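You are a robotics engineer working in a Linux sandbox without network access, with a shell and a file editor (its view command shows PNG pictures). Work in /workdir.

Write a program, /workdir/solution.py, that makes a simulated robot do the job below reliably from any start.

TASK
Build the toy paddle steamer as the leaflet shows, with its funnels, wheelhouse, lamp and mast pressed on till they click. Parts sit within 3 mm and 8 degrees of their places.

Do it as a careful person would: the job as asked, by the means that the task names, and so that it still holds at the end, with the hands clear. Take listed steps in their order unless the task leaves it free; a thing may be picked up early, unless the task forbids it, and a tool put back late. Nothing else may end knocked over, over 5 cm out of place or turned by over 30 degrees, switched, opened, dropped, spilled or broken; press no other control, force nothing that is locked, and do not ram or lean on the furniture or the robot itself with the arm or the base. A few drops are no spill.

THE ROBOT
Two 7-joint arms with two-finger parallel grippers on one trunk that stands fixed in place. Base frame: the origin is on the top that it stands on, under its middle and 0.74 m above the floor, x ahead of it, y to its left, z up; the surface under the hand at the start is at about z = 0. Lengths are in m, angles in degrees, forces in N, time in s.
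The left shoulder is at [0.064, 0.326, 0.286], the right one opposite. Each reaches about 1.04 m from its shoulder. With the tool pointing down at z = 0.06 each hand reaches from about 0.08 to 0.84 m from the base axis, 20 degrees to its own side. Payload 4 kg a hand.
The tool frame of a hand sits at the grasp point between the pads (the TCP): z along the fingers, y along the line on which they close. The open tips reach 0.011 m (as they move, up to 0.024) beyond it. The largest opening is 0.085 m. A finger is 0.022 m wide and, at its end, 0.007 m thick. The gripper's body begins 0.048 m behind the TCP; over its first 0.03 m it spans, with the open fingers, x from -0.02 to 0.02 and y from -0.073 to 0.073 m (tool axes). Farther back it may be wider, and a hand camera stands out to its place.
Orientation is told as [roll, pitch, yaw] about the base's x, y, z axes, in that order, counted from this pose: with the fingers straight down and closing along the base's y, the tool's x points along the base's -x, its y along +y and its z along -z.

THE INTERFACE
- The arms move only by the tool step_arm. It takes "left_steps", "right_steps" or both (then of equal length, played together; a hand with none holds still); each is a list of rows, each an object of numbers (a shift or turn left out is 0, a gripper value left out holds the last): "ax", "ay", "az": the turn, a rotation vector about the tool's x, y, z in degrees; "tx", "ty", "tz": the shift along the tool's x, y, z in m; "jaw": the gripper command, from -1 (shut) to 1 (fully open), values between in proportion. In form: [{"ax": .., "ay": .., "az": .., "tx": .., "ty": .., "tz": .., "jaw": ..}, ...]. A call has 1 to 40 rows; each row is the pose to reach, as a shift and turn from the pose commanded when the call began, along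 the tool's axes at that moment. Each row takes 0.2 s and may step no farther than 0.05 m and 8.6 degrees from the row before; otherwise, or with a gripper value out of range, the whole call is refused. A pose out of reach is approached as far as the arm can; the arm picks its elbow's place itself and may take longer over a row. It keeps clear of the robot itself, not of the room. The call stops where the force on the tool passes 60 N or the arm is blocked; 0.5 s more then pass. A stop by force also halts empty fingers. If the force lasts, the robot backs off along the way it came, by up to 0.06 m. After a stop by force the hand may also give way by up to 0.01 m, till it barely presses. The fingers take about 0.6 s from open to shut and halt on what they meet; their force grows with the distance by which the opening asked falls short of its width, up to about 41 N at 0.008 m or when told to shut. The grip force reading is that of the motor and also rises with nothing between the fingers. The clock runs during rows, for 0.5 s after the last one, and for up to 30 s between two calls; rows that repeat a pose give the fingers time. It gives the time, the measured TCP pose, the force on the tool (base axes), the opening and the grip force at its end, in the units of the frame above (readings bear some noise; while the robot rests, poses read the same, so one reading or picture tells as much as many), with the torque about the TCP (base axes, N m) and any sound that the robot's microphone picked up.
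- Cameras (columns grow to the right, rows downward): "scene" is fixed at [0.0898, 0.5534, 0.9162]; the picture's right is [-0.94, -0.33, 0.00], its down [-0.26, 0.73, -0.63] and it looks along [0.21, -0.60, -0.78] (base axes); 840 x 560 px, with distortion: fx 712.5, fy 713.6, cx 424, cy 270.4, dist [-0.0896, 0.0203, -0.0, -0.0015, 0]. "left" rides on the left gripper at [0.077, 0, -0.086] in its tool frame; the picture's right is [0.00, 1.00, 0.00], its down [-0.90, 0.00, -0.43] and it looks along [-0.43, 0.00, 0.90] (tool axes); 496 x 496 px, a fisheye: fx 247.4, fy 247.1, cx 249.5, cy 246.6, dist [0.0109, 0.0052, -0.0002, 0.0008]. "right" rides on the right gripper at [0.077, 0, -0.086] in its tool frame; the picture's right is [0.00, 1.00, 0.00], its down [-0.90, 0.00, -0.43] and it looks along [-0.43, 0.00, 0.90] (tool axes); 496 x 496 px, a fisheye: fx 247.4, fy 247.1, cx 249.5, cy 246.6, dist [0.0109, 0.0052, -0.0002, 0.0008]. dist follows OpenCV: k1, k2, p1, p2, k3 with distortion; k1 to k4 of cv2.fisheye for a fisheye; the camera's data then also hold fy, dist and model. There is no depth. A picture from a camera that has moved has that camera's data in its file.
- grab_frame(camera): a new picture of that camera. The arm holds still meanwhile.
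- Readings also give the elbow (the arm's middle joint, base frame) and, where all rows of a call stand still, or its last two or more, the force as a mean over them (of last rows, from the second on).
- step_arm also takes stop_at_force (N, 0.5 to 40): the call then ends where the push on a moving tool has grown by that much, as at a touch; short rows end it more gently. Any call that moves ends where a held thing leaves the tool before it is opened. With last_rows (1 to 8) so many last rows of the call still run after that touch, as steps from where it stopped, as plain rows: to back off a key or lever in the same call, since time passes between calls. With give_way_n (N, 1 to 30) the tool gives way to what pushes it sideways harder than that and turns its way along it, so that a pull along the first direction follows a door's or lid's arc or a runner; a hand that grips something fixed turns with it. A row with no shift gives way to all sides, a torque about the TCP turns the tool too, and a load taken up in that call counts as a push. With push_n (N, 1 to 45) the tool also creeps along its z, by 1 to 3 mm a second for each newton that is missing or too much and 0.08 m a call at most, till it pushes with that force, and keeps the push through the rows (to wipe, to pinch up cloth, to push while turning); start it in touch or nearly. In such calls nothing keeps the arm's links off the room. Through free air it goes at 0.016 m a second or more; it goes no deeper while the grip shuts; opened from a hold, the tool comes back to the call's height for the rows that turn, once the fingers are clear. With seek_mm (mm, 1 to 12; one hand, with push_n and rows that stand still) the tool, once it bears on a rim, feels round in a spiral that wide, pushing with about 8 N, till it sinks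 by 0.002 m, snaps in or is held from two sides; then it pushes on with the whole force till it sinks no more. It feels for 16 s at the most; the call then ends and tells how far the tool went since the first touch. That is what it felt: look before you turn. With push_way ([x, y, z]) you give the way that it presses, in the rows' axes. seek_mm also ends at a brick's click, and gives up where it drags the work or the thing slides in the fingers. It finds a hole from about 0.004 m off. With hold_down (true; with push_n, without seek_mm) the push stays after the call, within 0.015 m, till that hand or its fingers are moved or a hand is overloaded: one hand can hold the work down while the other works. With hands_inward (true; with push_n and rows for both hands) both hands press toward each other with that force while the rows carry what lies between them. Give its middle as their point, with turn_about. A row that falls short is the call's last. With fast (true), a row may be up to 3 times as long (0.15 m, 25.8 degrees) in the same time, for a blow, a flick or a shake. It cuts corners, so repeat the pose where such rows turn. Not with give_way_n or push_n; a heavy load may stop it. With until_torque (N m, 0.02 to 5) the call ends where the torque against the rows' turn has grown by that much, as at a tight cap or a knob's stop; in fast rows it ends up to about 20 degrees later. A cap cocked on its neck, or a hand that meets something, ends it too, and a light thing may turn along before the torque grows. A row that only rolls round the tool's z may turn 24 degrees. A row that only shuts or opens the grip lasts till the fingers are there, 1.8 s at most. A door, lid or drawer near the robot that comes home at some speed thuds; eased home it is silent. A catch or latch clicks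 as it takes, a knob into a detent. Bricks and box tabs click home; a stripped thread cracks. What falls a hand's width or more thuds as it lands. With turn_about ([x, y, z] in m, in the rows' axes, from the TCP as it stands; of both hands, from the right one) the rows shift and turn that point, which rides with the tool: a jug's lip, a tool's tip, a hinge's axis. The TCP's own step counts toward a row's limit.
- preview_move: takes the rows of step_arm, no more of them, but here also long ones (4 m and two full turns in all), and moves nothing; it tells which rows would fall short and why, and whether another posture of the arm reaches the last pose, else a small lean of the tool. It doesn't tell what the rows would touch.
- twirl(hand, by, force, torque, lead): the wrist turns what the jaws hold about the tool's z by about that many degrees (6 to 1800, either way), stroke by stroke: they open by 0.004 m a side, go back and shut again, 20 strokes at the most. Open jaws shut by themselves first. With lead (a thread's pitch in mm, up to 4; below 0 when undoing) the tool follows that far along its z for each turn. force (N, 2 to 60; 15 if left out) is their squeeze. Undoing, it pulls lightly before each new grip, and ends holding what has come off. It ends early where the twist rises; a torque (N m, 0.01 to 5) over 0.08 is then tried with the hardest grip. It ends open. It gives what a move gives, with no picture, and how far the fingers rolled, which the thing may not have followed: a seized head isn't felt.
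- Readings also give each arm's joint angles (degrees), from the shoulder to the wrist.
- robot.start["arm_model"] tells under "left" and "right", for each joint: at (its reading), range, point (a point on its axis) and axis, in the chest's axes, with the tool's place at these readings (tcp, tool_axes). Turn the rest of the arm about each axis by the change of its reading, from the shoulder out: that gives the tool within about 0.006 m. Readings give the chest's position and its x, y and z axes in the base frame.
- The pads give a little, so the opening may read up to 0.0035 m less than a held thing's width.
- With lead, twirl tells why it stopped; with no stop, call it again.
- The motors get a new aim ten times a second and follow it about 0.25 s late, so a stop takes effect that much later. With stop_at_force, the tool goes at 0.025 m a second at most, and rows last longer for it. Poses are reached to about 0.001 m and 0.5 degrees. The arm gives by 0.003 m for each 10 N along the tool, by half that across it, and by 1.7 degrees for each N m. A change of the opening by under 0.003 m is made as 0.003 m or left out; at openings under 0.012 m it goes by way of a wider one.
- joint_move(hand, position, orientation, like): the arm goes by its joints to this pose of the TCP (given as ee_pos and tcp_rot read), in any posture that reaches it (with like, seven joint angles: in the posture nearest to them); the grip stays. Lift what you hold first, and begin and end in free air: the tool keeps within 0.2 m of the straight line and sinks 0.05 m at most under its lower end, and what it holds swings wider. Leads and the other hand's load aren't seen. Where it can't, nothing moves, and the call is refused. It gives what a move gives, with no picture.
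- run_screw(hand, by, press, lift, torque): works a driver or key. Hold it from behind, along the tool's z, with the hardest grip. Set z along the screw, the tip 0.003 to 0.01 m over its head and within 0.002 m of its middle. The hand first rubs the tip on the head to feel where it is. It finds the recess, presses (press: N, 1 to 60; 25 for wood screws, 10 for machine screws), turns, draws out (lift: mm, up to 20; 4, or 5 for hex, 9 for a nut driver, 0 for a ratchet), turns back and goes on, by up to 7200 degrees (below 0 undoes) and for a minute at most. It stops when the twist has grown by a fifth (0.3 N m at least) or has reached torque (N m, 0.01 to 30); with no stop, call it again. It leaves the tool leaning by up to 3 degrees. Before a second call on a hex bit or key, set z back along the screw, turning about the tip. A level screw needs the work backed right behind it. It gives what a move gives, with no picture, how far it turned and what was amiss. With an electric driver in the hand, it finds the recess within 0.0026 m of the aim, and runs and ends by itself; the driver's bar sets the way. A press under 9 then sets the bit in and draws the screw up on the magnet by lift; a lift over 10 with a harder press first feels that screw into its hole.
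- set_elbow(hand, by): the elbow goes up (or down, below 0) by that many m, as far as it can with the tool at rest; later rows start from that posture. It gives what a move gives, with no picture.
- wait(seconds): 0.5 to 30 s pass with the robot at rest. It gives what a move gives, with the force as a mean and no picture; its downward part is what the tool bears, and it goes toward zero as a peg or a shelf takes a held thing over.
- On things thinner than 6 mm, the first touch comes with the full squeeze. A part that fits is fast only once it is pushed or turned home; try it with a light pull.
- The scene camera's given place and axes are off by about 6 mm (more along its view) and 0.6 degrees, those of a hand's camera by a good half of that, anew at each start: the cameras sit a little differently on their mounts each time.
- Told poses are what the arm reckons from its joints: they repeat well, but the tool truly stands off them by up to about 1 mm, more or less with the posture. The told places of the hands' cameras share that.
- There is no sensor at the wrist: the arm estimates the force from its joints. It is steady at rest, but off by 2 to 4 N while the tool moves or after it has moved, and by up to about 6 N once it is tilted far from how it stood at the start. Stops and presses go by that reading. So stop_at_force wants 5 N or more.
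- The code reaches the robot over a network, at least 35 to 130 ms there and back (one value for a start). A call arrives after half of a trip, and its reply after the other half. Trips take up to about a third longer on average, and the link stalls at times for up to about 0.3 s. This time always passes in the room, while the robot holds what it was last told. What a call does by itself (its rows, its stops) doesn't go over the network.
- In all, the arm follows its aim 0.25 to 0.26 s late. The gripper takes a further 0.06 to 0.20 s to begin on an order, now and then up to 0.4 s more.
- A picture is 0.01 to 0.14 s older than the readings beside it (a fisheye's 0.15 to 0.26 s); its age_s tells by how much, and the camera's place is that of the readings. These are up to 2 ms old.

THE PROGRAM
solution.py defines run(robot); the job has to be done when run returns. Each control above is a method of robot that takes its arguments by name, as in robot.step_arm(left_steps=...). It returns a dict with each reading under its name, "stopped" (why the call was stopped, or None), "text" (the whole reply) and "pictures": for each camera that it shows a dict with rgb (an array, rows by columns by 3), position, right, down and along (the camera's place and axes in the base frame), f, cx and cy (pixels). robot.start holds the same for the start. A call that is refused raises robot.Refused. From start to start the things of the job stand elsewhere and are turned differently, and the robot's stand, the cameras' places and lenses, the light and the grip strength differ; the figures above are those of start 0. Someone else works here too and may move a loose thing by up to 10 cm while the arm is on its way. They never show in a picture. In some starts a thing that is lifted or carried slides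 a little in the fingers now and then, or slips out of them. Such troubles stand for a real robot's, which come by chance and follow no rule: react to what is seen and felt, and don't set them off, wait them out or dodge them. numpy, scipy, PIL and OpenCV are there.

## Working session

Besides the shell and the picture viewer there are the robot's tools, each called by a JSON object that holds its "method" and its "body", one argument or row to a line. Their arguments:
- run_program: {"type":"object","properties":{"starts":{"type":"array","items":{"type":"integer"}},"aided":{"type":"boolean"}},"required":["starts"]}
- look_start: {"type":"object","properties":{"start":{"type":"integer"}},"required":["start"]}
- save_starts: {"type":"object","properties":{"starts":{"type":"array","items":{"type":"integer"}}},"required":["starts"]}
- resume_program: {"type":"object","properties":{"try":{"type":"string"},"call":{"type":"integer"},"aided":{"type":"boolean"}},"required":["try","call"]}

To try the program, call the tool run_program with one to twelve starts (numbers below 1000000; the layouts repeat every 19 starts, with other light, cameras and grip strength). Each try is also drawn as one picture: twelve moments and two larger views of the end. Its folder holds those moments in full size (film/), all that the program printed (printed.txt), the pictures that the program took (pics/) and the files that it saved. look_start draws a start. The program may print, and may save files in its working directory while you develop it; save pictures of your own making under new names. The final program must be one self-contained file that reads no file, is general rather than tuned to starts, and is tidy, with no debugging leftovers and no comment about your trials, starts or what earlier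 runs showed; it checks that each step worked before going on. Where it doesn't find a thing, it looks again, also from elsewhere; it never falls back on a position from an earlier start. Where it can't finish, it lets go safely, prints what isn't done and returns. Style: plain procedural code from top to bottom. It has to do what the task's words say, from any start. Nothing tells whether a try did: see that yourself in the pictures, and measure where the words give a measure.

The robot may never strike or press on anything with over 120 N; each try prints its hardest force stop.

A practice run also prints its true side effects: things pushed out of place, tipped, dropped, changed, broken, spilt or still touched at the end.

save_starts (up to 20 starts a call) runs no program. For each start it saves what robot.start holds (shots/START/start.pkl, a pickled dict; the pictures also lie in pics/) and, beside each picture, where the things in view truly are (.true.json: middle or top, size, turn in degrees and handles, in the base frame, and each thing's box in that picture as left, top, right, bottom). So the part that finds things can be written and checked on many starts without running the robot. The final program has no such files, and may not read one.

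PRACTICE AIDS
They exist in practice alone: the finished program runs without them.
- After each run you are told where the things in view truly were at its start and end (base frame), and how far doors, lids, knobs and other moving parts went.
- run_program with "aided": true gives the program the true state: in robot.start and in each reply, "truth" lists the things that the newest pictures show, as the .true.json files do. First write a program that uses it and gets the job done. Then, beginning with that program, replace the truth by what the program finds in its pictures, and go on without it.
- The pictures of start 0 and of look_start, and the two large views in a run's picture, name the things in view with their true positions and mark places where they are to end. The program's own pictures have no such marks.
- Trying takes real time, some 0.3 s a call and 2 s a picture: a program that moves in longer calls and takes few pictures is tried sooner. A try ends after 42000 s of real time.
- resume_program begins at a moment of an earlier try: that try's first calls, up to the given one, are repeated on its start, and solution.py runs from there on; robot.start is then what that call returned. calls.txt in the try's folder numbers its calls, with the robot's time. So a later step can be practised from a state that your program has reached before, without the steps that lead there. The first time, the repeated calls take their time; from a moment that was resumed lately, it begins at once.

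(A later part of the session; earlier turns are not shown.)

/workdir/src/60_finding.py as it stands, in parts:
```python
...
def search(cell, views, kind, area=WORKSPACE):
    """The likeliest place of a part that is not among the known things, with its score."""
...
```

{"method": "run_program", "body": {
  "starts": [174,175,176,177,178,179,180,181,182,183,184,185]
}}

```text
start 174: the program ran to its end; ended at 1170 s after 515 calls; force stops 0; side effects: none; picture: runs/045_start174/film.png
truly, at the start (base frame, m): paddle wheel axle middle [0.182, 0.216, 0.033], turned -59.0 degrees; main deck middle [0.455, -0.025, 0.025], turned -90.0 degrees; boat saloon middle [0.25, -0.02, 0.022], turned -90.0 degrees; upper deck middle [0.259, -0.33, 0.018], turned 158.0 degrees; funnel top middle [0.362, 0.328, 0.015], turned 148.0 degrees; funnel top middle [0.24, -0.245, 0.015], turned -141.0 degrees; wheelhouse roof middle [0.398, 0.205, 0.014], turned -31.0 degrees; lifeboat middle [0.255, -0.155, 0.016], turned -90.0 degrees; lifebuoy ring middle [0.284, 0.161, 0.014], turned 27.0 degrees; lifebuoy ring middle [0.39, -0.212, 0.014], turned 73.0 degrees; cargo barrel middle [0.489, -0.368, 0.019], turned 70.0 degrees; boat flag middle [0.574, -0.349, 0.01], turned -119.0 degrees; boat funnel middle [0.454, 0.144, 0.021], turned -150.0 degrees; boat funnel middle [0.253, -0.117, 0.021], turned 1.0 degrees; boat wheelhouse middle [0.59, 0.245, 0.015], turned -16.0 degrees; boat lamp middle [0.497, 0.285, 0.017], turned 132.0 degrees
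truly, at the end (base frame, m): paddle wheel axle middle [0.356, -0.004, 0.041], turned -91.0 degrees; main deck middle [0.355, -0.023, 0.065], turned -90.0 degrees; boat saloon middle [0.355, -0.003, 0.072], turned -91.0 degrees; upper deck middle [0.355, -0.003, 0.094], turned -90.0 degrees; funnel top middle [0.354, -0.026, 0.137], turned -168.0 degrees; funnel top middle [0.354, 0.018, 0.137], turned 178.0 degrees; wheelhouse roof middle [0.355, -0.059, 0.125], turned 50.0 degrees; lifeboat middle [0.354, 0.052, 0.101], turned -91.0 degrees; lifebuoy ring middle [0.354, 0.088, 0.064], turned -25.0 degrees; lifebuoy ring middle [0.354, 0.088, 0.073], turned 33.0 degrees; cargo barrel middle [0.356, -0.101, 0.069], turned -12.0 degrees; boat flag middle [0.355, -0.121, 0.129], turned -90.0 degrees; boat funnel middle [0.355, -0.026, 0.117], turned 92.0 degrees; boat funnel middle [0.355, 0.018, 0.117], turned -149.0 degrees; boat wheelhouse middle [0.355, -0.059, 0.116], turned -90.0 degrees; boat lamp middle [0.355, -0.059, 0.139], turned -179.0 degrees
The steamer is built.

start 175: the program ran to its end; ended at 1103 s after 496 calls; force stops 0; side effects: none; picture: runs/045_start175/film.png
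truly, at the start (base frame, m): paddle wheel axle middle [0.109, 0.199, 0.028], turned -162.0 degrees; main deck middle [0.455, -0.025, 0.025], turned -90.0 degrees; boat saloon middle [0.25, -0.02, 0.022], turned -90.0 degrees; upper deck middle [0.226, -0.318, 0.018], turned -3.0 degrees; funnel top middle [0.385, 0.197, 0.015], turned 26.0 degrees; funnel top middle [0.503, -0.29, 0.015], turned -106.0 degrees; wheelhouse roof middle [0.226, 0.339, 0.014], turned -20.0 degrees; lifeboat middle [0.255, -0.155, 0.016], turned -90.0 degrees; lifebuoy ring middle [0.293, 0.173, 0.014], turned 112.0 degrees; lifebuoy ring middle [0.32, -0.22, 0.014], turned -90.0 degrees; cargo barrel middle [0.545, -0.364, 0.01], turned -114.0 degrees; boat flag middle [0.162, -0.237, 0.01], turned 27.0 degrees; boat funnel middle [0.413, 0.15, 0.021], turned -144.0 degrees; boat funnel middle [0.425, -0.181, 0.021], turned -163.0 degrees; boat wheelhouse middle [0.342, 0.311, 0.024], turned -155.0 degrees; boat lamp middle [0.556, 0.267, 0.008], turned -18.0 degrees
truly, at the end (base frame, m): paddle wheel axle middle [0.355, -0.004, 0.041], turned 90.0 degrees; main deck middle [0.354, -0.024, 0.065], turned -90.0 degrees; boat saloon middle [0.354, -0.004, 0.072], turned -90.0 degrees; upper deck middle [0.354, -0.004, 0.094], turned -90.0 degrees; funnel top middle [0.354, 0.017, 0.137], turned 10.0 degrees; funnel top middle [0.355, -0.027, 0.137], turned -63.0 degrees; wheelhouse roof middle [0.354, -0.06, 0.125], turned 67.0 degrees; lifeboat middle [0.353, 0.051, 0.101], turned -90.0 degrees; lifebuoy ring middle [0.353, 0.087, 0.064], turned 55.0 degrees; lifebuoy ring middle [0.353, 0.087, 0.073], turned -128.0 degrees; boat flag middle [0.355, -0.123, 0.129], turned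 -90.0 degrees; boat funnel middle [0.355, 0.018, 0.117], turned -29.0 degrees; boat funnel middle [0.355, -0.026, 0.117], turned 94.0 degrees; boat wheelhouse middle [0.355, -0.06, 0.116], turned -90.0 degrees; boat lamp middle [0.355, -0.06, 0.139], turned -62.0 degrees; boat mast middle [0.355, -0.135, 0.101], turned -76.0 degrees
The steamer is built.

start 176: the program ran to its end; ended at 1258 s after 538 calls; force stops 0; side effects: none; picture: runs/045_start176/film.png
truly, at the start (base frame, m): paddle wheel axle middle [0.23, 0.195, 0.037], turned -90.0 degrees; main deck middle [0.405, -0.025, 0.025], turned -90.0 degrees; boat saloon middle [0.216, -0.028, 0.022], turned -103.0 degrees; upper deck middle [0.239, -0.331, 0.018], turned -92.0 degrees; funnel top middle [0.434, 0.346, 0.012], turned -42.0 degrees; funnel top middle [0.519, -0.265, 0.006], turned -102.0 degrees; wheelhouse roof middle [0.408, 0.25, 0.014], turned 61.0 degrees; lifeboat middle [0.235, -0.205, 0.016], turned 80.0 degrees; lifebuoy ring middle [0.197, 0.08, 0.014], turned 60.0 degrees; lifebuoy ring middle [0.382, -0.192, 0.014], turned -11.0 degrees; cargo barrel middle [0.38, -0.351, 0.019], turned -121.0 degrees; boat flag middle [0.379, -0.4, 0.01], turned 31.0 degrees; boat funnel middle [0.365, 0.153, 0.021], turned -100.0 degrees; boat funnel middle [0.297, -0.203, 0.021], turned 62.0 degrees; boat wheelhouse middle [0.133, 0.274, 0.019], turned -180.0 degrees; boat lamp middle [0.339, 0.369, 0.008], turned -153.0 degrees
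truly, at the end (base frame, m): paddle wheel axle middle [0.306, -0.004, 0.041], turned -92.0 degrees; main deck middle [0.306, -0.023, 0.065], turned -90.0 degrees; boat saloon middle [0.306, -0.003, 0.072], turned 90.0 degrees; upper deck middle [0.306, -0.003, 0.094], turned -90.0 degrees; funnel top middle [0.304, 0.018, 0.137], turned -173.0 degrees; funnel top middle [0.305, -0.026, 0.137], turned 4.0 degrees; wheelhouse roof middle [0.306, -0.059, 0.125], turned 137.0 degrees; lifeboat middle [0.306, 0.053, 0.101], turned 90.0 degrees; lifebuoy ring middle [0.307, 0.088, 0.064], turned 31.0 degrees; lifebuoy ring middle [0.307, 0.088, 0.073], turned 37.0 degrees; cargo barrel middle [0.305, -0.101, 0.069], turned 96.0 degrees; boat flag middle [0.306, -0.122, 0.129], turned -91.0 degrees; boat funnel middle [0.305, 0.018, 0.117], turned -45.0 degrees; boat funnel middle [0.305, -0.026, 0.117], turned -150.0 degrees; boat wheelhouse middle [0.306, -0.059, 0.116], turned -91.0 degrees; boat lamp middle [0.306, -0.059, 0.139], turned -63.0 degrees
The steamer is built.

start 177: the program ran to its end; ended at 1219 s after 534 calls; force stops 0; side effects: none; picture: runs/045_start177/film.png
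truly, at the start (base frame, m): paddle wheel axle middle [0.41, 0.234, 0.037], turned 89.0 degrees; main deck middle [0.405, -0.025, 0.025], turned -90.0 degrees; boat saloon middle [0.201, -0.053, 0.022], turned 65.0 degrees; upper deck middle [0.164, -0.311, 0.018], turned -86.0 degrees; funnel top middle [0.061, 0.239, 0.006], turned -137.0 degrees; funnel top middle [0.27, -0.375, 0.015], turned 138.0 degrees; wheelhouse roof middle [0.416, 0.335, 0.014], turned -152.0 degrees; lifeboat middle [0.205, -0.155, 0.016], turned -90.0 degrees; lifebuoy ring middle [0.264, 0.144, 0.014], turned -100.0 degrees; lifebuoy ring middle [0.27, -0.22, 0.014], turned -90.0 degrees; cargo barrel middle [0.448, -0.274, 0.019], turned -143.0 degrees; boat flag middle [0.376, -0.359, 0.019], turned 108.0 degrees; boat funnel middle [0.405, 0.18, 0.032], turned -90.0 degrees; boat funnel middle [0.362, -0.208, 0.021], turned -36.0 degrees; boat wheelhouse middle [0.287, 0.364, 0.015], turned 102.0 degrees; boat lamp middle [0.247, 0.234, 0.017], turned -132.0 degrees
truly, at the end (base frame, m): paddle wheel axle middle [0.305, -0.005, 0.041], turned 89.0 degrees; main deck middle [0.306, -0.023, 0.065], turned -90.0 degrees; boat saloon middle [0.306, -0.003, 0.072], turned 90.0 degrees; upper deck middle [0.306, -0.003, 0.094], turned -90.0 degrees; funnel top middle [0.305, 0.017, 0.137], turned -7.0 degrees; funnel top middle [0.304, -0.026, 0.137], turned -175.0 degrees; wheelhouse roof middle [0.306, -0.059, 0.125], turned -90.0 degrees; lifeboat middle [0.307, 0.053, 0.101], turned -91.0 degrees; lifebuoy ring middle [0.307, 0.088, 0.064], turned -151.0 degrees; lifebuoy ring middle [0.307, 0.089, 0.073], turned 157.0 degrees; cargo barrel middle [0.306, -0.101, 0.069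], turned 127.0 degrees; boat flag middle [0.305, -0.122, 0.129], turned -91.0 degrees; boat funnel middle [0.305, 0.018, 0.117], turned -124.0 degrees; boat funnel middle [0.305, -0.026, 0.117], turned -136.0 degrees; boat wheelhouse middle [0.305, -0.059, 0.116], turned -90.0 degrees; boat lamp middle [0.305, -0.059, 0.139], turned -87.0 degrees
The steamer is built.

start 178: the program ran to its end; ended at 1188 s after 511 calls; force stops 0; side effects: none; picture: runs/045_start178/film.png
truly, at the start (base frame, m): paddle wheel axle middle [0.218, 0.177, 0.033], turned -81.0 degrees; main deck middle [0.455, -0.025, 0.025], turned -90.0 degrees; boat saloon middle [0.25, -0.02, 0.022], turned -90.0 degrees; upper deck middle [0.272, -0.307, 0.018], turned -151.0 degrees; funnel top middle [0.32, 0.285, 0.015], turned 43.0 degrees; funnel top middle [0.64, -0.313, 0.006], turned -173.0 degrees; wheelhouse roof middle [0.385, 0.347, 0.011], turned 41.0 degrees; lifeboat middle [0.255, -0.132, 0.016], turned -173.0 degrees; lifebuoy ring middle [0.255, 0.11, 0.014], turned -90.0 degrees; lifebuoy ring middle [0.34, -0.213, 0.014], turned 11.0 degrees; cargo barrel middle [0.431, -0.378, 0.019], turned -91.0 degrees; boat flag middle [0.501, -0.333, 0.019], turned 101.0 degrees; boat funnel middle [0.378, 0.149, 0.021], turned -88.0 degrees; boat funnel middle [0.461, -0.21, 0.021], turned 102.0 degrees; boat wheelhouse middle [0.487, 0.166, 0.024], turned 108.0 degrees; boat lamp middle [0.273, 0.338, 0.017], turned -60.0 degrees
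truly, at the end (base frame, m): paddle wheel axle middle [0.355, -0.004, 0.041], turned -91.0 degrees; main deck middle [0.355, -0.024, 0.065], turned -90.0 degrees; boat saloon middle [0.356, -0.003, 0.072], turned -90.0 degrees; upper deck middle [0.356, -0.003, 0.094], turned -90.0 degrees; funnel top middle [0.354, 0.017, 0.137], turned 42.0 degrees; funnel top middle [0.356, -0.026, 0.137], turned 12.0 degrees; wheelhouse roof middle [0.356, -0.059, 0.125], turned -142.0 degrees; lifeboat middle [0.356, 0.053, 0.101], turned -91.0 degrees; lifebuoy ring middle [0.355, 0.088, 0.064], turned -111.0 degrees; lifebuoy ring middle [0.355, 0.088, 0.073], turned -19.0 degrees; cargo barrel middle [0.355, -0.101, 0.069], turned -134.0 degrees; boat flag middle [0.355, -0.122, 0.129], turned -91.0 degrees; boat funnel middle [0.355, 0.018, 0.117], turned 78.0 degrees; boat funnel middle [0.355, -0.026, 0.117], turned -135.0 degrees; boat wheelhouse middle [0.356, -0.059, 0.116], turned -90.0 degrees; boat lamp middle [0.356, -0.059, 0.139], turned -152.0 degrees
The steamer is built.

start 179: the program ran to its end; ended at 1280 s after 547 calls; force stops 0; side effects: none; picture: runs/045_start179/film.png
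truly, at the start (base frame, m): paddle wheel axle middle [0.201, 0.202, 0.037], turned 55.0 degrees; main deck middle [0.405, -0.025, 0.025], turned -90.0 degrees; boat saloon middle [0.2, -0.02, 0.022], turned -90.0 degrees; upper deck middle [0.24, -0.331, 0.018], turned 110.0 degrees; funnel top middle [0.523, 0.256, 0.006], turned 33.0 degrees; funnel top middle [0.377, -0.385, 0.013], turned 128.0 degrees; wheelhouse roof middle [0.199, 0.318, 0.014], turned 147.0 degrees; lifeboat middle [0.205, -0.155, 0.016], turned -90.0 degrees; lifebuoy ring middle [0.226, 0.082, 0.014], turned 118.0 degrees; lifebuoy ring middle [0.237, -0.212, 0.014], turned 4.0 degrees; cargo barrel middle [0.454, -0.297, 0.019], turned 136.0 degrees; boat flag middle [0.508, -0.287, 0.01], turned -7.0 degrees; boat funnel middle [0.355, 0.162, 0.021], turned -60.0 degrees; boat funnel middle [0.374, -0.214, 0.021], turned 164.0 degrees; boat wheelhouse middle [0.335, 0.229, 0.024], turned 76.0 degrees; boat lamp middle [0.254, 0.355, 0.008], turned 172.0 degrees
truly, at the end (base frame, m): paddle wheel axle middle [0.305, -0.003, 0.041], turned 89.0 degrees; main deck middle [0.305, -0.023, 0.065], turned -90.0 degrees; boat saloon middle [0.305, -0.003, 0.072], turned -91.0 degrees; upper deck middle [0.305, -0.003, 0.094], turned -91.0 degrees; funnel top middle [0.304, 0.018, 0.137], turned 85.0 degrees; funnel top middle [0.304, -0.026, 0.137], turned -102.0 degrees; wheelhouse roof middle [0.305, -0.059, 0.125], turned -117.0 degrees; lifeboat middle [0.306, 0.053, 0.101], turned -91.0 degrees; lifebuoy ring middle [0.306, 0.089, 0.064], turned 18.0 degrees; lifebuoy ring middle [0.306, 0.089, 0.073], turned -171.0 degrees; cargo barrel middle [0.305, -0.101, 0.069], turned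 52.0 degrees; boat flag middle [0.305, -0.122, 0.129], turned -91.0 degrees; boat funnel middle [0.305, 0.018, 0.117], turned -14.0 degrees; boat funnel middle [0.305, -0.026, 0.117], turned -178.0 degrees; boat wheelhouse middle [0.304, -0.059, 0.116], turned -92.0 degrees; boat lamp middle [0.304, -0.059, 0.139], turned -23.0 degrees
The steamer is built.

start 180: the program ran to its end; ended at 1192 s after 530 calls; force stops 0; side effects: none; picture: runs/045_start180/film.png
truly, at the start (base frame, m): paddle wheel axle middle [0.23, 0.195, 0.037], turned -90.0 degrees; main deck middle [0.405, -0.025, 0.025], turned -90.0 degrees; boat saloon middle [0.205, 0.017, 0.022], turned 102.0 degrees; upper deck middle [0.14, -0.243, 0.016], turned -180.0 degrees; funnel top middle [0.521, 0.245, 0.006], turned 120.0 degrees; funnel top middle [0.447, -0.329, 0.015], turned -90.0 degrees; wheelhouse roof middle [0.224, 0.335, 0.014], turned 71.0 degrees; lifeboat middle [0.401, -0.223, 0.016], turned 49.0 degrees; lifebuoy ring middle [0.205, 0.11, 0.014], turned -90.0 degrees; lifebuoy ring middle [0.259, -0.23, 0.014], turned -131.0 degrees; cargo barrel middle [0.174, -0.119, 0.019], turned -93.0 degrees; boat flag middle [0.339, -0.403, 0.01], turned 177.0 degrees; boat funnel middle [0.337, 0.146, 0.021], turned -92.0 degrees; boat funnel middle [0.346, -0.198, 0.021], turned 156.0 degrees; boat wheelhouse middle [0.36, 0.247, 0.024], turned 149.0 degrees; boat lamp middle [0.451, 0.247, 0.017], turned 62.0 degrees
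truly, at the end (base frame, m): paddle wheel axle middle [0.306, -0.004, 0.041], turned -91.0 degrees; main deck middle [0.306, -0.024, 0.065], turned -90.0 degrees; boat saloon middle [0.305, -0.004, 0.072], turned -90.0 degrees; upper deck middle [0.306, -0.004, 0.094], turned -90.0 degrees; funnel top middle [0.305, 0.017, 0.137], turned -6.0 degrees; funnel top middle [0.305, -0.027, 0.137], turned -52.0 degrees; wheelhouse roof middle [0.306, -0.059, 0.125], turned 164.0 degrees; lifeboat middle [0.306, 0.051, 0.101], turned 89.0 degrees; lifebuoy ring middle [0.305, 0.087, 0.064], turned -114.0 degrees; lifebuoy ring middle [0.305, 0.087, 0.073], turned 120.0 degrees; cargo barrel middle [0.306, -0.102, 0.069], turned 127.0 degrees; boat flag middle [0.305, -0.121, 0.129], turned -89.0 degrees; boat funnel middle [0.305, 0.018, 0.117], turned -149.0 degrees; boat funnel middle [0.305, -0.026, 0.117], turned -164.0 degrees; boat wheelhouse middle [0.305, -0.06, 0.116], turned -90.0 degrees; boat lamp middle [0.305, -0.06, 0.139], turned 64.0 degrees
The steamer is built.

start 181: the program ran to its end; ended at 1325 s after 546 calls; force stops 0; side effects: none; picture: runs/045_start181/film.png
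truly, at the start (base frame, m): paddle wheel axle middle [0.276, 0.206, 0.037], turned -96.0 degrees; main deck middle [0.405, -0.025, 0.025], turned -90.0 degrees; boat saloon middle [0.228, 0.005, 0.022], turned -94.0 degrees; upper deck middle [0.267, -0.324, 0.018], turned 146.0 degrees; funnel top middle [0.463, 0.278, 0.012], turned 45.0 degrees; funnel top middle [0.168, -0.084, 0.015], turned -17.0 degrees; wheelhouse roof middle [0.317, 0.346, 0.011], turned -171.0 degrees; lifeboat middle [0.205, -0.155, 0.016], turned -90.0 degrees; lifebuoy ring middle [0.229, 0.1, 0.014], turned -6.0 degrees; lifebuoy ring middle [0.326, -0.206, 0.014], turned 23.0 degrees; cargo barrel middle [0.569, -0.255, 0.01], turned 48.0 degrees; boat flag middle [0.112, -0.248, 0.01], turned -67.0 degrees; boat funnel middle [0.37, 0.143, 0.021], turned -114.0 degrees; boat funnel middle [0.391, -0.214, 0.021], turned 163.0 degrees; boat wheelhouse middle [0.559, 0.291, 0.015], turned -58.0 degrees; boat lamp middle [0.44, 0.191, 0.017], turned -87.0 degrees
truly, at the end (base frame, m): paddle wheel axle middle [0.306, -0.002, 0.041], turned -91.0 degrees; main deck middle [0.306, -0.023, 0.065], turned -90.0 degrees; boat saloon middle [0.306, -0.002, 0.072], turned -90.0 degrees; upper deck middle [0.306, -0.002, 0.094], turned -90.0 degrees; funnel top middle [0.304, -0.025, 0.137], turned -24.0 degrees; funnel top middle [0.305, 0.019, 0.137], turned -77.0 degrees; wheelhouse roof middle [0.306, -0.058, 0.125], turned -23.0 degrees; lifeboat middle [0.307, 0.054, 0.101], turned -90.0 degrees; lifebuoy ring middle [0.308, 0.089, 0.064], turned -97.0 degrees; lifebuoy ring middle [0.307, 0.089, 0.073], turned -17.0 degrees; cargo barrel middle [0.306, -0.1, 0.069], turned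 63.0 degrees; boat flag middle [0.305, -0.121, 0.129], turned -90.0 degrees; boat funnel middle [0.305, 0.019, 0.117], turned -42.0 degrees; boat funnel middle [0.305, -0.025, 0.117], turned -135.0 degrees; boat wheelhouse middle [0.306, -0.058, 0.116], turned -90.0 degrees; boat lamp middle [0.306, -0.058, 0.139], turned -62.0 degrees
The steamer is built.

start 182: the program ran to its end; ended at 1389 s after 598 calls; force stops 0; side effects: none; picture: runs/045_start182/film.png
truly, at the start (base frame, m): paddle wheel axle middle [0.176, 0.25, 0.037], turned -148.0 degrees; main deck middle [0.407, -0.048, 0.025], turned -84.0 degrees; boat saloon middle [0.2, -0.02, 0.022], turned -90.0 degrees; upper deck middle [0.225, -0.282, 0.018], turned -174.0 degrees; funnel top middle [0.341, 0.354, 0.006], turned 44.0 degrees; funnel top middle [0.148, -0.362, 0.012], turned 92.0 degrees; wheelhouse roof middle [0.469, 0.272, 0.01], turned -115.0 degrees; lifeboat middle [0.206, -0.18, 0.016], turned 84.0 degrees; lifebuoy ring middle [0.215, 0.119, 0.014], turned -33.0 degrees; lifebuoy ring middle [0.233, -0.116, 0.014], turned -163.0 degrees; cargo barrel middle [0.281, -0.392, 0.01], turned 42.0 degrees; boat flag middle [0.468, -0.39, 0.01], turned 3.0 degrees; boat funnel middle [0.403, 0.14, 0.021], turned 61.0 degrees; boat funnel middle [0.375, -0.214, 0.021], turned -50.0 degrees; boat wheelhouse middle [0.347, 0.21, 0.024], turned 136.0 degrees; boat lamp middle [0.403, 0.194, 0.017], turned 91.0 degrees
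truly, at the end (base frame, m): paddle wheel axle middle [0.306, -0.004, 0.041], turned 90.0 degrees; main deck middle [0.305, -0.023, 0.065], turned -90.0 degrees; boat saloon middle [0.304, -0.003, 0.072], turned -90.0 degrees; upper deck middle [0.304, -0.003, 0.094], turned -90.0 degrees; funnel top middle [0.304, 0.018, 0.137], turned 121.0 degrees; funnel top middle [0.304, -0.026, 0.137], turned 52.0 degrees; wheelhouse roof middle [0.303, -0.06, 0.125], turned 170.0 degrees; lifeboat middle [0.304, 0.052, 0.101], turned 90.0 degrees; lifebuoy ring middle [0.305, 0.088, 0.073], turned -60.0 degrees; boat flag middle [0.305, -0.121, 0.129], turned -91.0 degrees; boat funnel middle [0.305, 0.019, 0.117], turned -164.0 degrees; boat funnel middle [0.305, -0.025, 0.117], turned -164.0 degrees; boat wheelhouse middle [0.304, -0.059, 0.116], turned -92.0 degrees; boat lamp middle [0.304, -0.059, 0.139], turned -179.0 degrees; boat mast middle [0.305, -0.134, 0.101], turned -47.0 degrees; tooth mug middle [0.48, -0.368, -0.161], turned -90.0 degrees
The steamer is built.

start 183: the program ran to its end; ended at 1345 s after 553 calls; force stops 0; side effects: none; picture: runs/045_start183/film.png
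truly, at the start (base frame, m): paddle wheel axle middle [0.487, 0.304, 0.033], turned 139.0 degrees; main deck middle [0.405, -0.025, 0.025], turned -90.0 degrees; boat saloon middle [0.2, -0.02, 0.022], turned -90.0 degrees; upper deck middle [0.183, -0.216, 0.018], turned -172.0 degrees; funnel top middle [0.332, 0.241, 0.015], turned 114.0 degrees; funnel top middle [0.461, -0.364, 0.012], turned -106.0 degrees; wheelhouse roof middle [0.171, 0.205, 0.014], turned -79.0 degrees; lifeboat middle [0.196, -0.132, 0.016], turned 23.0 degrees; lifebuoy ring middle [0.205, 0.11, 0.014], turned -90.0 degrees; lifebuoy ring middle [0.388, -0.212, 0.014], turned 39.0 degrees; cargo barrel middle [0.27, -0.325, 0.019], turned -94.0 degrees; boat flag middle [0.433, -0.405, 0.01], turned -180.0 degrees; boat funnel middle [0.37, 0.136, 0.021], turned -76.0 degrees; boat funnel middle [0.3, -0.209, 0.021], turned -117.0 degrees; boat wheelhouse middle [0.202, 0.345, 0.024], turned 96.0 degrees; boat lamp middle [0.448, 0.151, 0.017], turned -78.0 degrees
truly, at the end (base frame, m): paddle wheel axle middle [0.305, -0.003, 0.041], turned 89.0 degrees; main deck middle [0.305, -0.022, 0.065], turned -90.0 degrees; boat saloon middle [0.306, -0.002, 0.072], turned -90.0 degrees; upper deck middle [0.306, -0.002, 0.094], turned -90.0 degrees; funnel top middle [0.304, 0.018, 0.137], turned 93.0 degrees; funnel top middle [0.304, -0.026, 0.137], turned -22.0 degrees; wheelhouse roof middle [0.306, -0.058, 0.125], turned 64.0 degrees; lifeboat middle [0.306, 0.054, 0.101], turned -92.0 degrees; lifebuoy ring middle [0.306, 0.089, 0.064], turned -109.0 degrees; lifebuoy ring middle [0.306, 0.089, 0.073], turned -146.0 degrees; cargo barrel middle [0.306, -0.1, 0.069], turned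 -158.0 degrees; boat flag middle [0.305, -0.12, 0.129], turned -90.0 degrees; boat funnel middle [0.305, 0.019, 0.117], turned -31.0 degrees; boat funnel middle [0.305, -0.025, 0.117], turned -75.0 degrees; boat wheelhouse middle [0.305, -0.058, 0.116], turned -91.0 degrees; boat lamp middle [0.305, -0.058, 0.139], turned -60.0 degrees
The steamer is built.

start 184: the program ran to its end; ended at 1517 s after 647 calls; force stops 0; side effects: none; picture: runs/045_start184/film.png
truly, at the start (base frame, m): paddle wheel axle middle [0.454, 0.284, 0.037], turned -4.0 degrees; main deck middle [0.405, -0.025, 0.025], turned -90.0 degrees; boat saloon middle [0.195, 0.062, 0.022], turned -60.0 degrees; upper deck middle [0.202, -0.316, 0.018], turned 79.0 degrees; funnel top middle [0.159, 0.268, 0.015], turned -170.0 degrees; funnel top middle [0.439, -0.194, 0.015], turned -2.0 degrees; wheelhouse roof middle [0.263, 0.319, 0.014], turned -7.0 degrees; lifeboat middle [0.205, -0.155, 0.016], turned -90.0 degrees; lifebuoy ring middle [0.241, 0.162, 0.014], turned -151.0 degrees; lifebuoy ring middle [0.296, -0.22, 0.014], turned -102.0 degrees; cargo barrel middle [0.531, -0.367, 0.01], turned 17.0 degrees; boat flag middle [0.401, -0.394, 0.01], turned -3.0 degrees; boat funnel middle [0.326, 0.147, 0.021], turned 167.0 degrees; boat funnel middle [0.368, -0.204, 0.021], turned 78.0 degrees; boat wheelhouse middle [0.355, 0.259, 0.024], turned 162.0 degrees; boat lamp middle [0.129, 0.192, 0.008], turned 106.0 degrees
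truly, at the end (base frame, m): paddle wheel axle middle [0.305, -0.003, 0.041], turned -91.0 degrees; main deck middle [0.305, -0.023, 0.065], turned -90.0 degrees; boat saloon middle [0.306, -0.003, 0.072], turned 90.0 degrees; upper deck middle [0.306, -0.003, 0.094], turned -90.0 degrees; funnel top middle [0.305, -0.025, 0.137], turned -44.0 degrees; funnel top middle [0.304, 0.018, 0.137], turned -6.0 degrees; wheelhouse roof middle [0.306, -0.058, 0.125], turned 55.0 degrees; lifeboat middle [0.306, 0.054, 0.101], turned -91.0 degrees; lifebuoy ring middle [0.306, 0.089, 0.064], turned 162.0 degrees; lifebuoy ring middle [0.306, 0.089, 0.073], turned 68.0 degrees; cargo barrel middle [0.306, -0.101, 0.069], turned -74.0 degrees; boat flag middle [0.305, -0.122, 0.129], turned -91.0 degrees; boat funnel middle [0.305, 0.019, 0.117], turned -28.0 degrees; boat funnel middle [0.305, -0.025, 0.117], turned -150.0 degrees; boat wheelhouse middle [0.305, -0.059, 0.116], turned -90.0 degrees; boat lamp middle [0.305, -0.059, 0.139], turned -96.0 degrees
The steamer is built.

start 185: the program ran to its end; ended at 1321 s after 583 calls; force stops 0; side effects: none; picture: runs/045_start185/film.png
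truly, at the start (base frame, m): paddle wheel axle middle [0.182, 0.188, 0.033], turned -27.0 degrees; main deck middle [0.455, -0.025, 0.025], turned -90.0 degrees; boat saloon middle [0.25, -0.02, 0.022], turned -90.0 degrees; upper deck middle [0.21, -0.255, 0.018], turned -21.0 degrees; funnel top middle [0.56, 0.254, 0.006], turned 128.0 degrees; funnel top middle [0.413, -0.294, 0.015], turned 44.0 degrees; wheelhouse roof middle [0.284, 0.328, 0.014], turned 145.0 degrees; lifeboat middle [0.254, -0.133, 0.016], turned -119.0 degrees; lifebuoy ring middle [0.286, 0.079, 0.014], turned -52.0 degrees; lifebuoy ring middle [0.32, -0.22, 0.014], turned -90.0 degrees; cargo barrel middle [0.365, -0.39, 0.01], turned -22.0 degrees; boat flag middle [0.233, -0.37, 0.019], turned 85.0 degrees; boat funnel middle [0.392, 0.187, 0.021], turned 122.0 degrees; boat funnel middle [0.441, -0.227, 0.021], turned 160.0 degrees; boat wheelhouse middle [0.419, 0.297, 0.024], turned -144.0 degrees; boat lamp middle [0.21, 0.303, 0.017], turned 1.0 degrees
truly, at the end (base frame, m): paddle wheel axle middle [0.356, -0.003, 0.041], turned -90.0 degrees; main deck middle [0.355, -0.024, 0.065], turned -89.0 degrees; boat saloon middle [0.356, -0.004, 0.072], turned -89.0 degrees; upper deck middle [0.356, -0.004, 0.094], turned -89.0 degrees; funnel top middle [0.354, 0.018, 0.137], turned 91.0 degrees; funnel top middle [0.354, -0.026, 0.137], turned 92.0 degrees; wheelhouse roof middle [0.356, -0.06, 0.125], turned -158.0 degrees; lifeboat middle [0.355, 0.053, 0.101], turned -90.0 degrees; lifebuoy ring middle [0.354, 0.088, 0.064], turned -160.0 degrees; lifebuoy ring middle [0.354, 0.088, 0.073], turned 86.0 degrees; cargo barrel middle [0.356, -0.101, 0.069], turned -7.0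 degrees; boat flag middle [0.356, -0.122, 0.129], turned -90.0 degrees; boat funnel middle [0.355, 0.018, 0.117], turned -8.0 degrees; boat funnel middle [0.355, -0.026, 0.117], turned -164.0 degrees; boat wheelhouse middle [0.356, -0.06, 0.116], turned -90.0 degrees; boat lamp middle [0.356, -0.06, 0.139], turned -86.0 degrees
The steamer is built.
```

View /workdir/runs/045_start182/film.png

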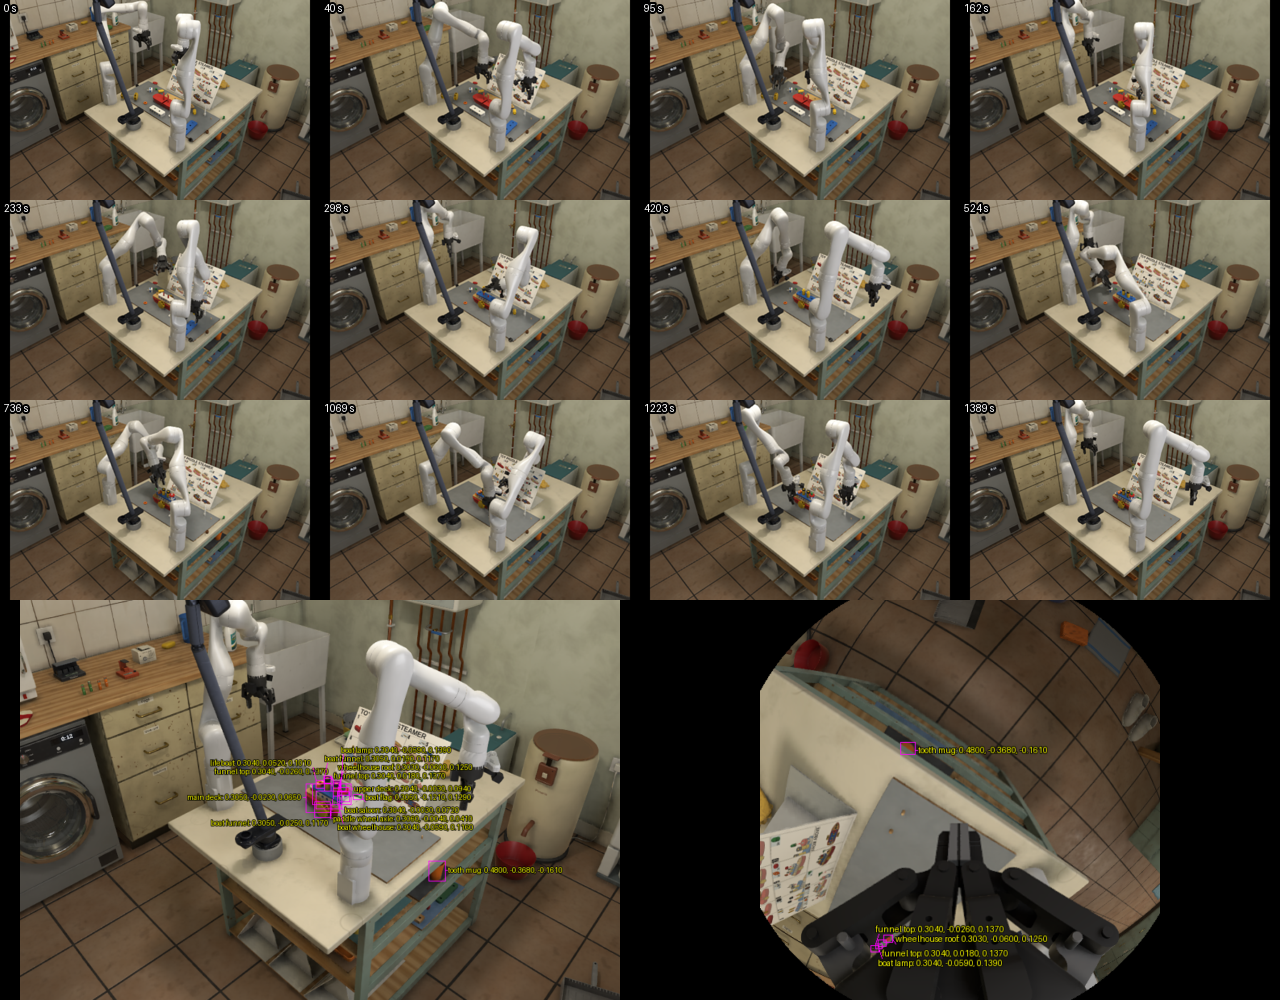

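```bash
cd /workdir; ls runs/045_start182 runs/045_start182/film; ls runs/045_start182/pics | tail -6; sed -n '60,64p' runs/045_start182/calls.txt | cut -c1-400; for r in runs/045_*; do echo $r $(grep -c -i thud $r/calls.txt) $(grep -c -i snap $r/calls.txt) $(grep -c -i pop $r/calls.txt); done
```

```text
runs/045_start182:
calls.txt
film
film.png
pics
printed.txt
solution.py

runs/045_start182/film:
00_0s.png
01_40s.png
02_95s.png
03_162s.png
04_233s.png
05_298s.png
06_420s.png
07_524s.png
08_736s.png
09_1069s.png
10_1223s.png
11_1389s.png
638_right.json
638_right.png
645_left.json
645_left.png
647_right.json
647_right.png
60 142.4 s wait
61 142.4 s grab_frame
62 151.4 s step_arm
63 153.9 s step_arm
64 155.0 s wait
runs/045_start174 0 0 0
runs/045_start175 0 0 0
runs/045_start176 0 0 0
runs/045_start177 0 0 0
runs/045_start178 0 0 0
runs/045_start179 0 0 0
runs/045_start180 0 0 0
runs/045_start181 0 0 0
runs/045_start182 0 0 0
runs/045_start183 0 0 0
runs/045_start184 0 0 0
runs/045_start185 0 0 0
```

```bash
cd /workdir; cat dev/at.py; cat runs/045_start182/pics/647_right.json | tr -d ' \n' | cut -c1-700
```

```text
# at.py run:x:y:z:half[:from:to] ... : best recent pictures of a spot
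exec(open('/workdir/dev/rp.py').read())
ims=[]
for a in sys.argv[1:]:
    run,*q=a.split(':');q=list(map(float,q));c=np.array(q[:3])*MM;T=Tape(run,0)
    ks=[k for k in sorted(T.pics) if q[4]<=k<=q[5]] if len(q)>4 else sorted(T.pics)[-16:]
    vs=[T.view(k) for k in ks];P=c+np.random.default_rng(0).uniform(-1,1,(40,3))*q[3]*MM*[.6,.6,.1];got=[]
    for _ in range(4):
        v=max(vs,key=lambda v:in_sight(v,v['told'],P,[]).mean()/length(v['told'][:3,3]-c)*min([1]+[angle(v['told'][:3,3]-c,g['told'][:3,3]-c)/45 for g in got]));got.append(v)
        ims.append(zoom(v,v['told'],c,q[3]*MM,340,run[-3:]+' '+str(v['call'])))
sheet(ims,4,'pics/a.png')
{"position":[0.4585,-0.0026,0.2057],"right":[0.004,-1.0,0.0023],"down":[-0.9018,-0.0026,0.4321],"along":[-0.432,-0.0037,-0.9018],"f":247.4,"cx":249.5,"cy":246.6,"fy":247.1,"dist":[0.0109,0.0052,-0.0002,0.0008],"model":"fisheye","age_s":0.223}
```

```bash
cd /workdir; grep -E "^STEP|seen|held" runs/042_start163/log.txt | cut -c1-130 | awk '{printf "%s\n",$0}' | sed -E 's/ +/ /g; s/slid.*//; s/off.*//; s/call.*//' | tail -50
```

```text
STEP 1 axle 
 held True 0.85 m 0.75 hull [0.1 0.2 0. ] [ 0. 0. -0.1] 
 seen axle True True 1.0 hull [-0.1 -0.2 -0. ] [-0. 0. 0.1] 
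STEP 2 main deck 
STEP 3 saloon 
 held True 0.95 m 0.72 hull [-0.1 0.5 -0. ] [-0. 0. -0.6] 
 seen saloon True True 1.04 hull [-0.2 -0.3 0. ] [-0. 0. -0.1] 
STEP 4 upper deck 
 321 837s/4218 r travel 12 [ 346.1 -139.5 157.1] F [-2. -2. 1.] w44.4 el41 {'stopped': 'stopped in row 6 (right hand): the he
 held True 1.01 m 0.62 hull [0.1 0.7 0. ] [0. 0. 0.1] 
 seen upper deck True True 1.21 hull [ 0.3 -0.6 -0. ] [-0. 0. -0.3] 
STEP 5 funnel 
```

```bash
cd /workdir; for r in $(ls -d runs/021_* runs/028_* | head -12); do python - $r <<'E'
import sys,re,numpy as np
y=0;out={};st=0
for l in open(sys.argv[1]+'/log.txt'):
    if l.startswith('STEP'): st=int(l.split()[1])
    m=re.search(r'hull \[ *(\S+) +(\S+) ',l)
    if m and ('held' in l or 'seen' in l): y+=float(m[2]);out[st]=y
print(sys.argv[1][-3:],' '.join(f'{v:.1f}' for v in out.values()))
E
done; sed -n 1,40p dev/rp.py | cut -c1-220
```

```text
118 0.1 0.1 0.1 0.5 1.0 -0.2 -0.0 0.6 1.4 1.9 1.5 1.4 1.1 1.1 2.1 0.7 0.5
119 0.1 0.2 0.1 0.3 1.3 1.2 1.0 1.2 1.0 0.9 1.4 1.0 1.1 1.3 1.0 0.6 0.7
120 0.1 0.1 -0.0 0.6 1.3 1.1 0.9 0.8 1.8 0.7 1.5 0.7 1.4 0.9 0.9 1.7 1.6
121 0.1 0.1 0.2 0.2 0.4 -0.1 0.6 0.6 0.6 0.5 0.4 0.7 0.8 0.3 0.9 0.2 0.9
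122 0.5 0.3 0.4 0.1 1.1 0.8 1.1 1.5 1.6 1.5 0.8 1.3 1.7 0.6 2.4 2.7 2.3
123 0.0 0.4 0.3 -0.9 -1.6 -1.5 0.0 0.0 0.8 0.6 -0.4 -0.2 0.2 -0.7 -0.3 -0.6 -1.0
124 -0.1 0.1 0.1 0.4 0.3 0.2 0.5 0.5 0.2 0.0 -0.3 -0.1 0.7 -0.3 0.3 0.0 -0.5
125 0.0 0.1 0.0 0.1 0.9 1.5 1.1 1.2 2.3 2.0 1.9 2.2 2.2 1.9 1.9 2.3 1.8
126 0.0 0.1 0.2 0.2 0.5 0.5 0.5 0.9 0.7 0.5 1.2 1.0 1.6 0.9 1.0 1.1 1.3
127 0.1 0.3 0.4
exec(open('/workdir/dev/lib.py').read());exec(open('/workdir/dev/wrap.py').read());OFFLINE=True;UNTIL=99;time.sleep=lambda s:0
class Refused(Exception): pass
class Tape:
    Refused=Refused
    def __init__(s,run,n=0):
        s.dir=glob.glob(f'/workdir/runs/{run}')[0];s.rec=pickle.load(open(s.dir+'/rec.pkl','rb'));s.n=n;s.start=s.reading(n)
        fs=[f for f in sorted(glob.glob(s.dir+'/pics/*.png'),key=lambda f:int(f.split('/')[-1].split('_')[0])) if '/000_' not in f];ks=sorted(k for k in s.rec if s.rec[k][0]=='grab_frame')
        s.pics=dict(zip(ks,fs)) if min(s.rec)==1 else dict(zip(ks[::-1],fs[::-1]))
    def reading(s,n):
        for k in range(n,0,-1):
            if k in s.rec and not isinstance(s.rec[k][1],str) and 'clock' in s.rec[k][1] and 'left_ee_pos' in s.rec[k][1]: return s.rec[k][1]
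        return pickle.load(open(s.dir+'/start.pkl','rb'))
    def reply(s,n):
        out=s.rec[n][1]
        if isinstance(out,str): raise Refused(out)
        return dict(out,pictures={c:dict(p,rgb=cv2.imread(s.pics[n])[...,::-1]) for c,p in out['pictures'].items()})
    def view(s,n):
        (h,p),=s.reply(n)['pictures'].items();return dict(view_of(p,h,s.reading(n)),call=n)
    def cell(s,n): return undump(open(f'{s.dir}/cell{n}.pkl','rb').read(),Spy(s,n),s.pics)
    def __getattr__(s,name):
        def f(**k):
            s.n+=1
            if s.n not in s.rec or s.rec[s.n][0]!=name or s.n>STOP: print('tape ends',s.n,name);raise SystemExit
            return s.reply(s.n)
        return f
STOP=9999
def replay(run,n,stop):
    global STOP;STOP=stop;T=Tape(run,n);cell=T.cell(n)
    try:
        while 1:
            if not do_step(cell,len(cell['boat'])): break
    except SystemExit: pass
    return T,cell
def pic(cell,v,t,half=None,n=400,things=None,c=None):
    cam=v.get('camera',camera_of(cell,v))
    return zoom(v,cam,centre_of(t) if c is None else c,half or shape_of(t['kind'])['radius']*1.3,n,v.get('call',''),[edge_points(v,cam,q,cell['things']+[t]) for q in ([t] if things is None else things)])
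def raw(v): return np.clip(v['rgb']*1.15,0,255).astype('uint8')
import re
def first(run):
    T=Tape(run,0);n=min(int(re.findall(r'cell(\d+)',f)[0]) for f in glob.glob(T.dir+'/cell*.pkl'));p,T.pics=T.pics,{};c=T.cell(n);T.pics=pTraceback (most recent call last):
  File "<stdin>", line 3, in <module>
FileNotFoundError: [Errno 2] No such file or directory: 'runs/028_start138/log.txt'
Traceback (most recent call last):
  File "<stdin>", line 3, in <module>
FileNotFoundError: [Errno 2] No such file or directory: 'runs/028_start139/log.txt'
```

```bash
cd /workdir; ls shots | head -30 | tr '\n' ' '; ls shots/0 shots/0/pics; python - <<'E'
import json
d=json.load(open('shots/0/pics/000_scene.true.json'))
print(type(d))
L=d if isinstance(d,list) else list(d.values())[0]
for t in L: print(json.dumps(t)[:260])
E
```

```text
0 1 10 11 12 13 14 15 16 17 18 2 3 4 5 6 7 8 9 shots/0:
pics
start.pkl

shots/0/pics:
000_left.json
000_left.png
000_left.true.json
000_right.json
000_right.png
000_right.true.json
000_scene.json
000_scene.png
000_scene.true.json
<class 'dict'>Traceback (most recent call last):
  File "<stdin>", line 5, in <module>
TypeError: 'float' object is not iterable
```

View /workdir/start0/pics/000_scene.png

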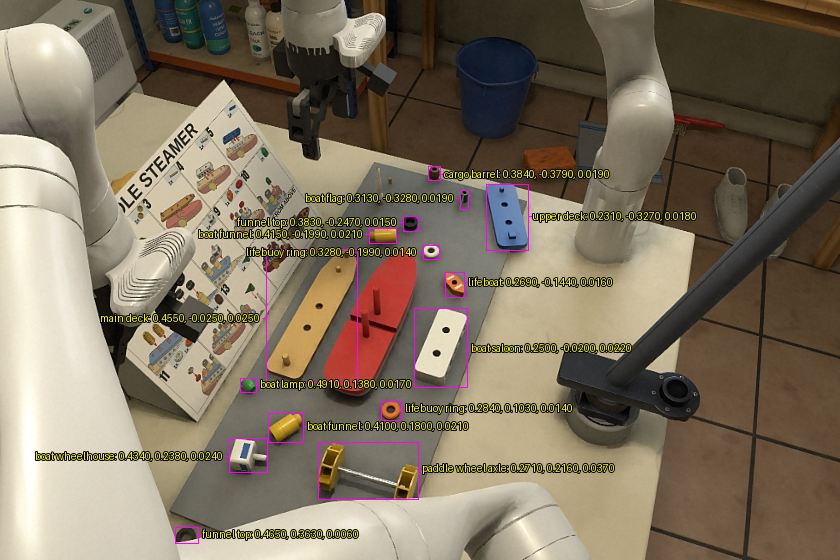

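```bash
cd /workdir; python - <<'E'
import json,glob,collections
d=json.load(open('shots/0/pics/000_scene.true.json'))
print({k:(type(v).__name__,len(v) if hasattr(v,'__len__') else v) for k,v in d.items()})
c=collections.Counter();ex={}
for f in glob.glob('shots/*/pics/*.true.json'):
    d=json.load(open(f))
    for k,v in d.items():
        if isinstance(v,list):
            for t in v:
                if isinstance(t,dict): n=t.get('name') or t.get('thing') or str(list(t.values())[0]);c[k,n]+=1;ex.setdefault(n,[]).append(t)
print(c)
for n in ex:
    if 'hull' in n or 'steamer' in n: print(*[json.dumps(t)[:200] for t in ex[n][:6]],sep='\n')
E
```

```text
{'time_s': ('float', 0.0), 'things': ('list', 16)}
Counter({('things', 'funnel top'): 114, ('things', 'lifebuoy ring'): 114, ('things', 'boat funnel'): 114, ('things', 'paddle wheel axle'): 57, ('things', 'main deck'): 57, ('things', 'boat saloon'): 57, ('things', 'upper deck'): 57, ('things', 'wheelhouse roof'): 57, ('things', 'lifeboat'): 57, ('things', 'cargo barrel'): 57, ('things', 'boat flag'): 57, ('things', 'boat wheelhouse'): 57, ('things', 'boat lamp'): 57})
```

```bash
cd /workdir; cat > dev/ends.py <<'E'
# ends.py prefix : undistorted crops of the boat from each try's last two pictures
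import sys,glob,json,cv2,numpy as np
W,H=420,300;rows=[]
for r in sorted(glob.glob(f'/workdir/runs/{sys.argv[1]}*')):
    fs=sorted(glob.glob(r+'/pics/*.png'),key=lambda f:int(f.split('/')[-1].split('_')[0]))[-2:]
    for f in fs:
        c=json.load(open(f[:-3]+'json'));im=cv2.imread(f);e=np.array(c['position']);m=np.array([.33,-.015,.075])
        d=np.linalg.norm(m-e);z=(m-e)/d;x=np.cross(z,[0,0,1.]);x/=np.linalg.norm(x);y=np.cross(z,x)
        u,v=np.meshgrid(np.linspace(-1,1,W),np.linspace(-1,1,H)*H/W);P=z*d+.17*(u[...,None]*x+v[...,None]*y)
        Q=P@np.array([c['right'],c['down'],c['along']]).T;rho=np.hypot(Q[...,0],Q[...,1]);t=np.arctan2(rho,Q[...,2]);k=c['dist']
        s=t*(1+k[0]*t**2+k[1]*t**4+k[2]*t**6+k[3]*t**8)/rho
        o=cv2.remap(im,(c['cx']+c['f']*s*Q[...,0]).astype('f4'),(c['cy']+c['fy']*s*Q[...,1]).astype('f4'),cv2.INTER_CUBIC)
        cv2.putText(o,r[-3:],(4,18),0,.6,(0,255,255),2);rows.append(o)
while len(rows)%4: rows.append(rows[0]*0)
cv2.imwrite('/workdir/pics/a.png',np.vstack([np.hstack(rows[i:i+4]) for i in range(0,len(rows),4)]))
E
python dev/ends.py 045
```

```text
(no output)
```

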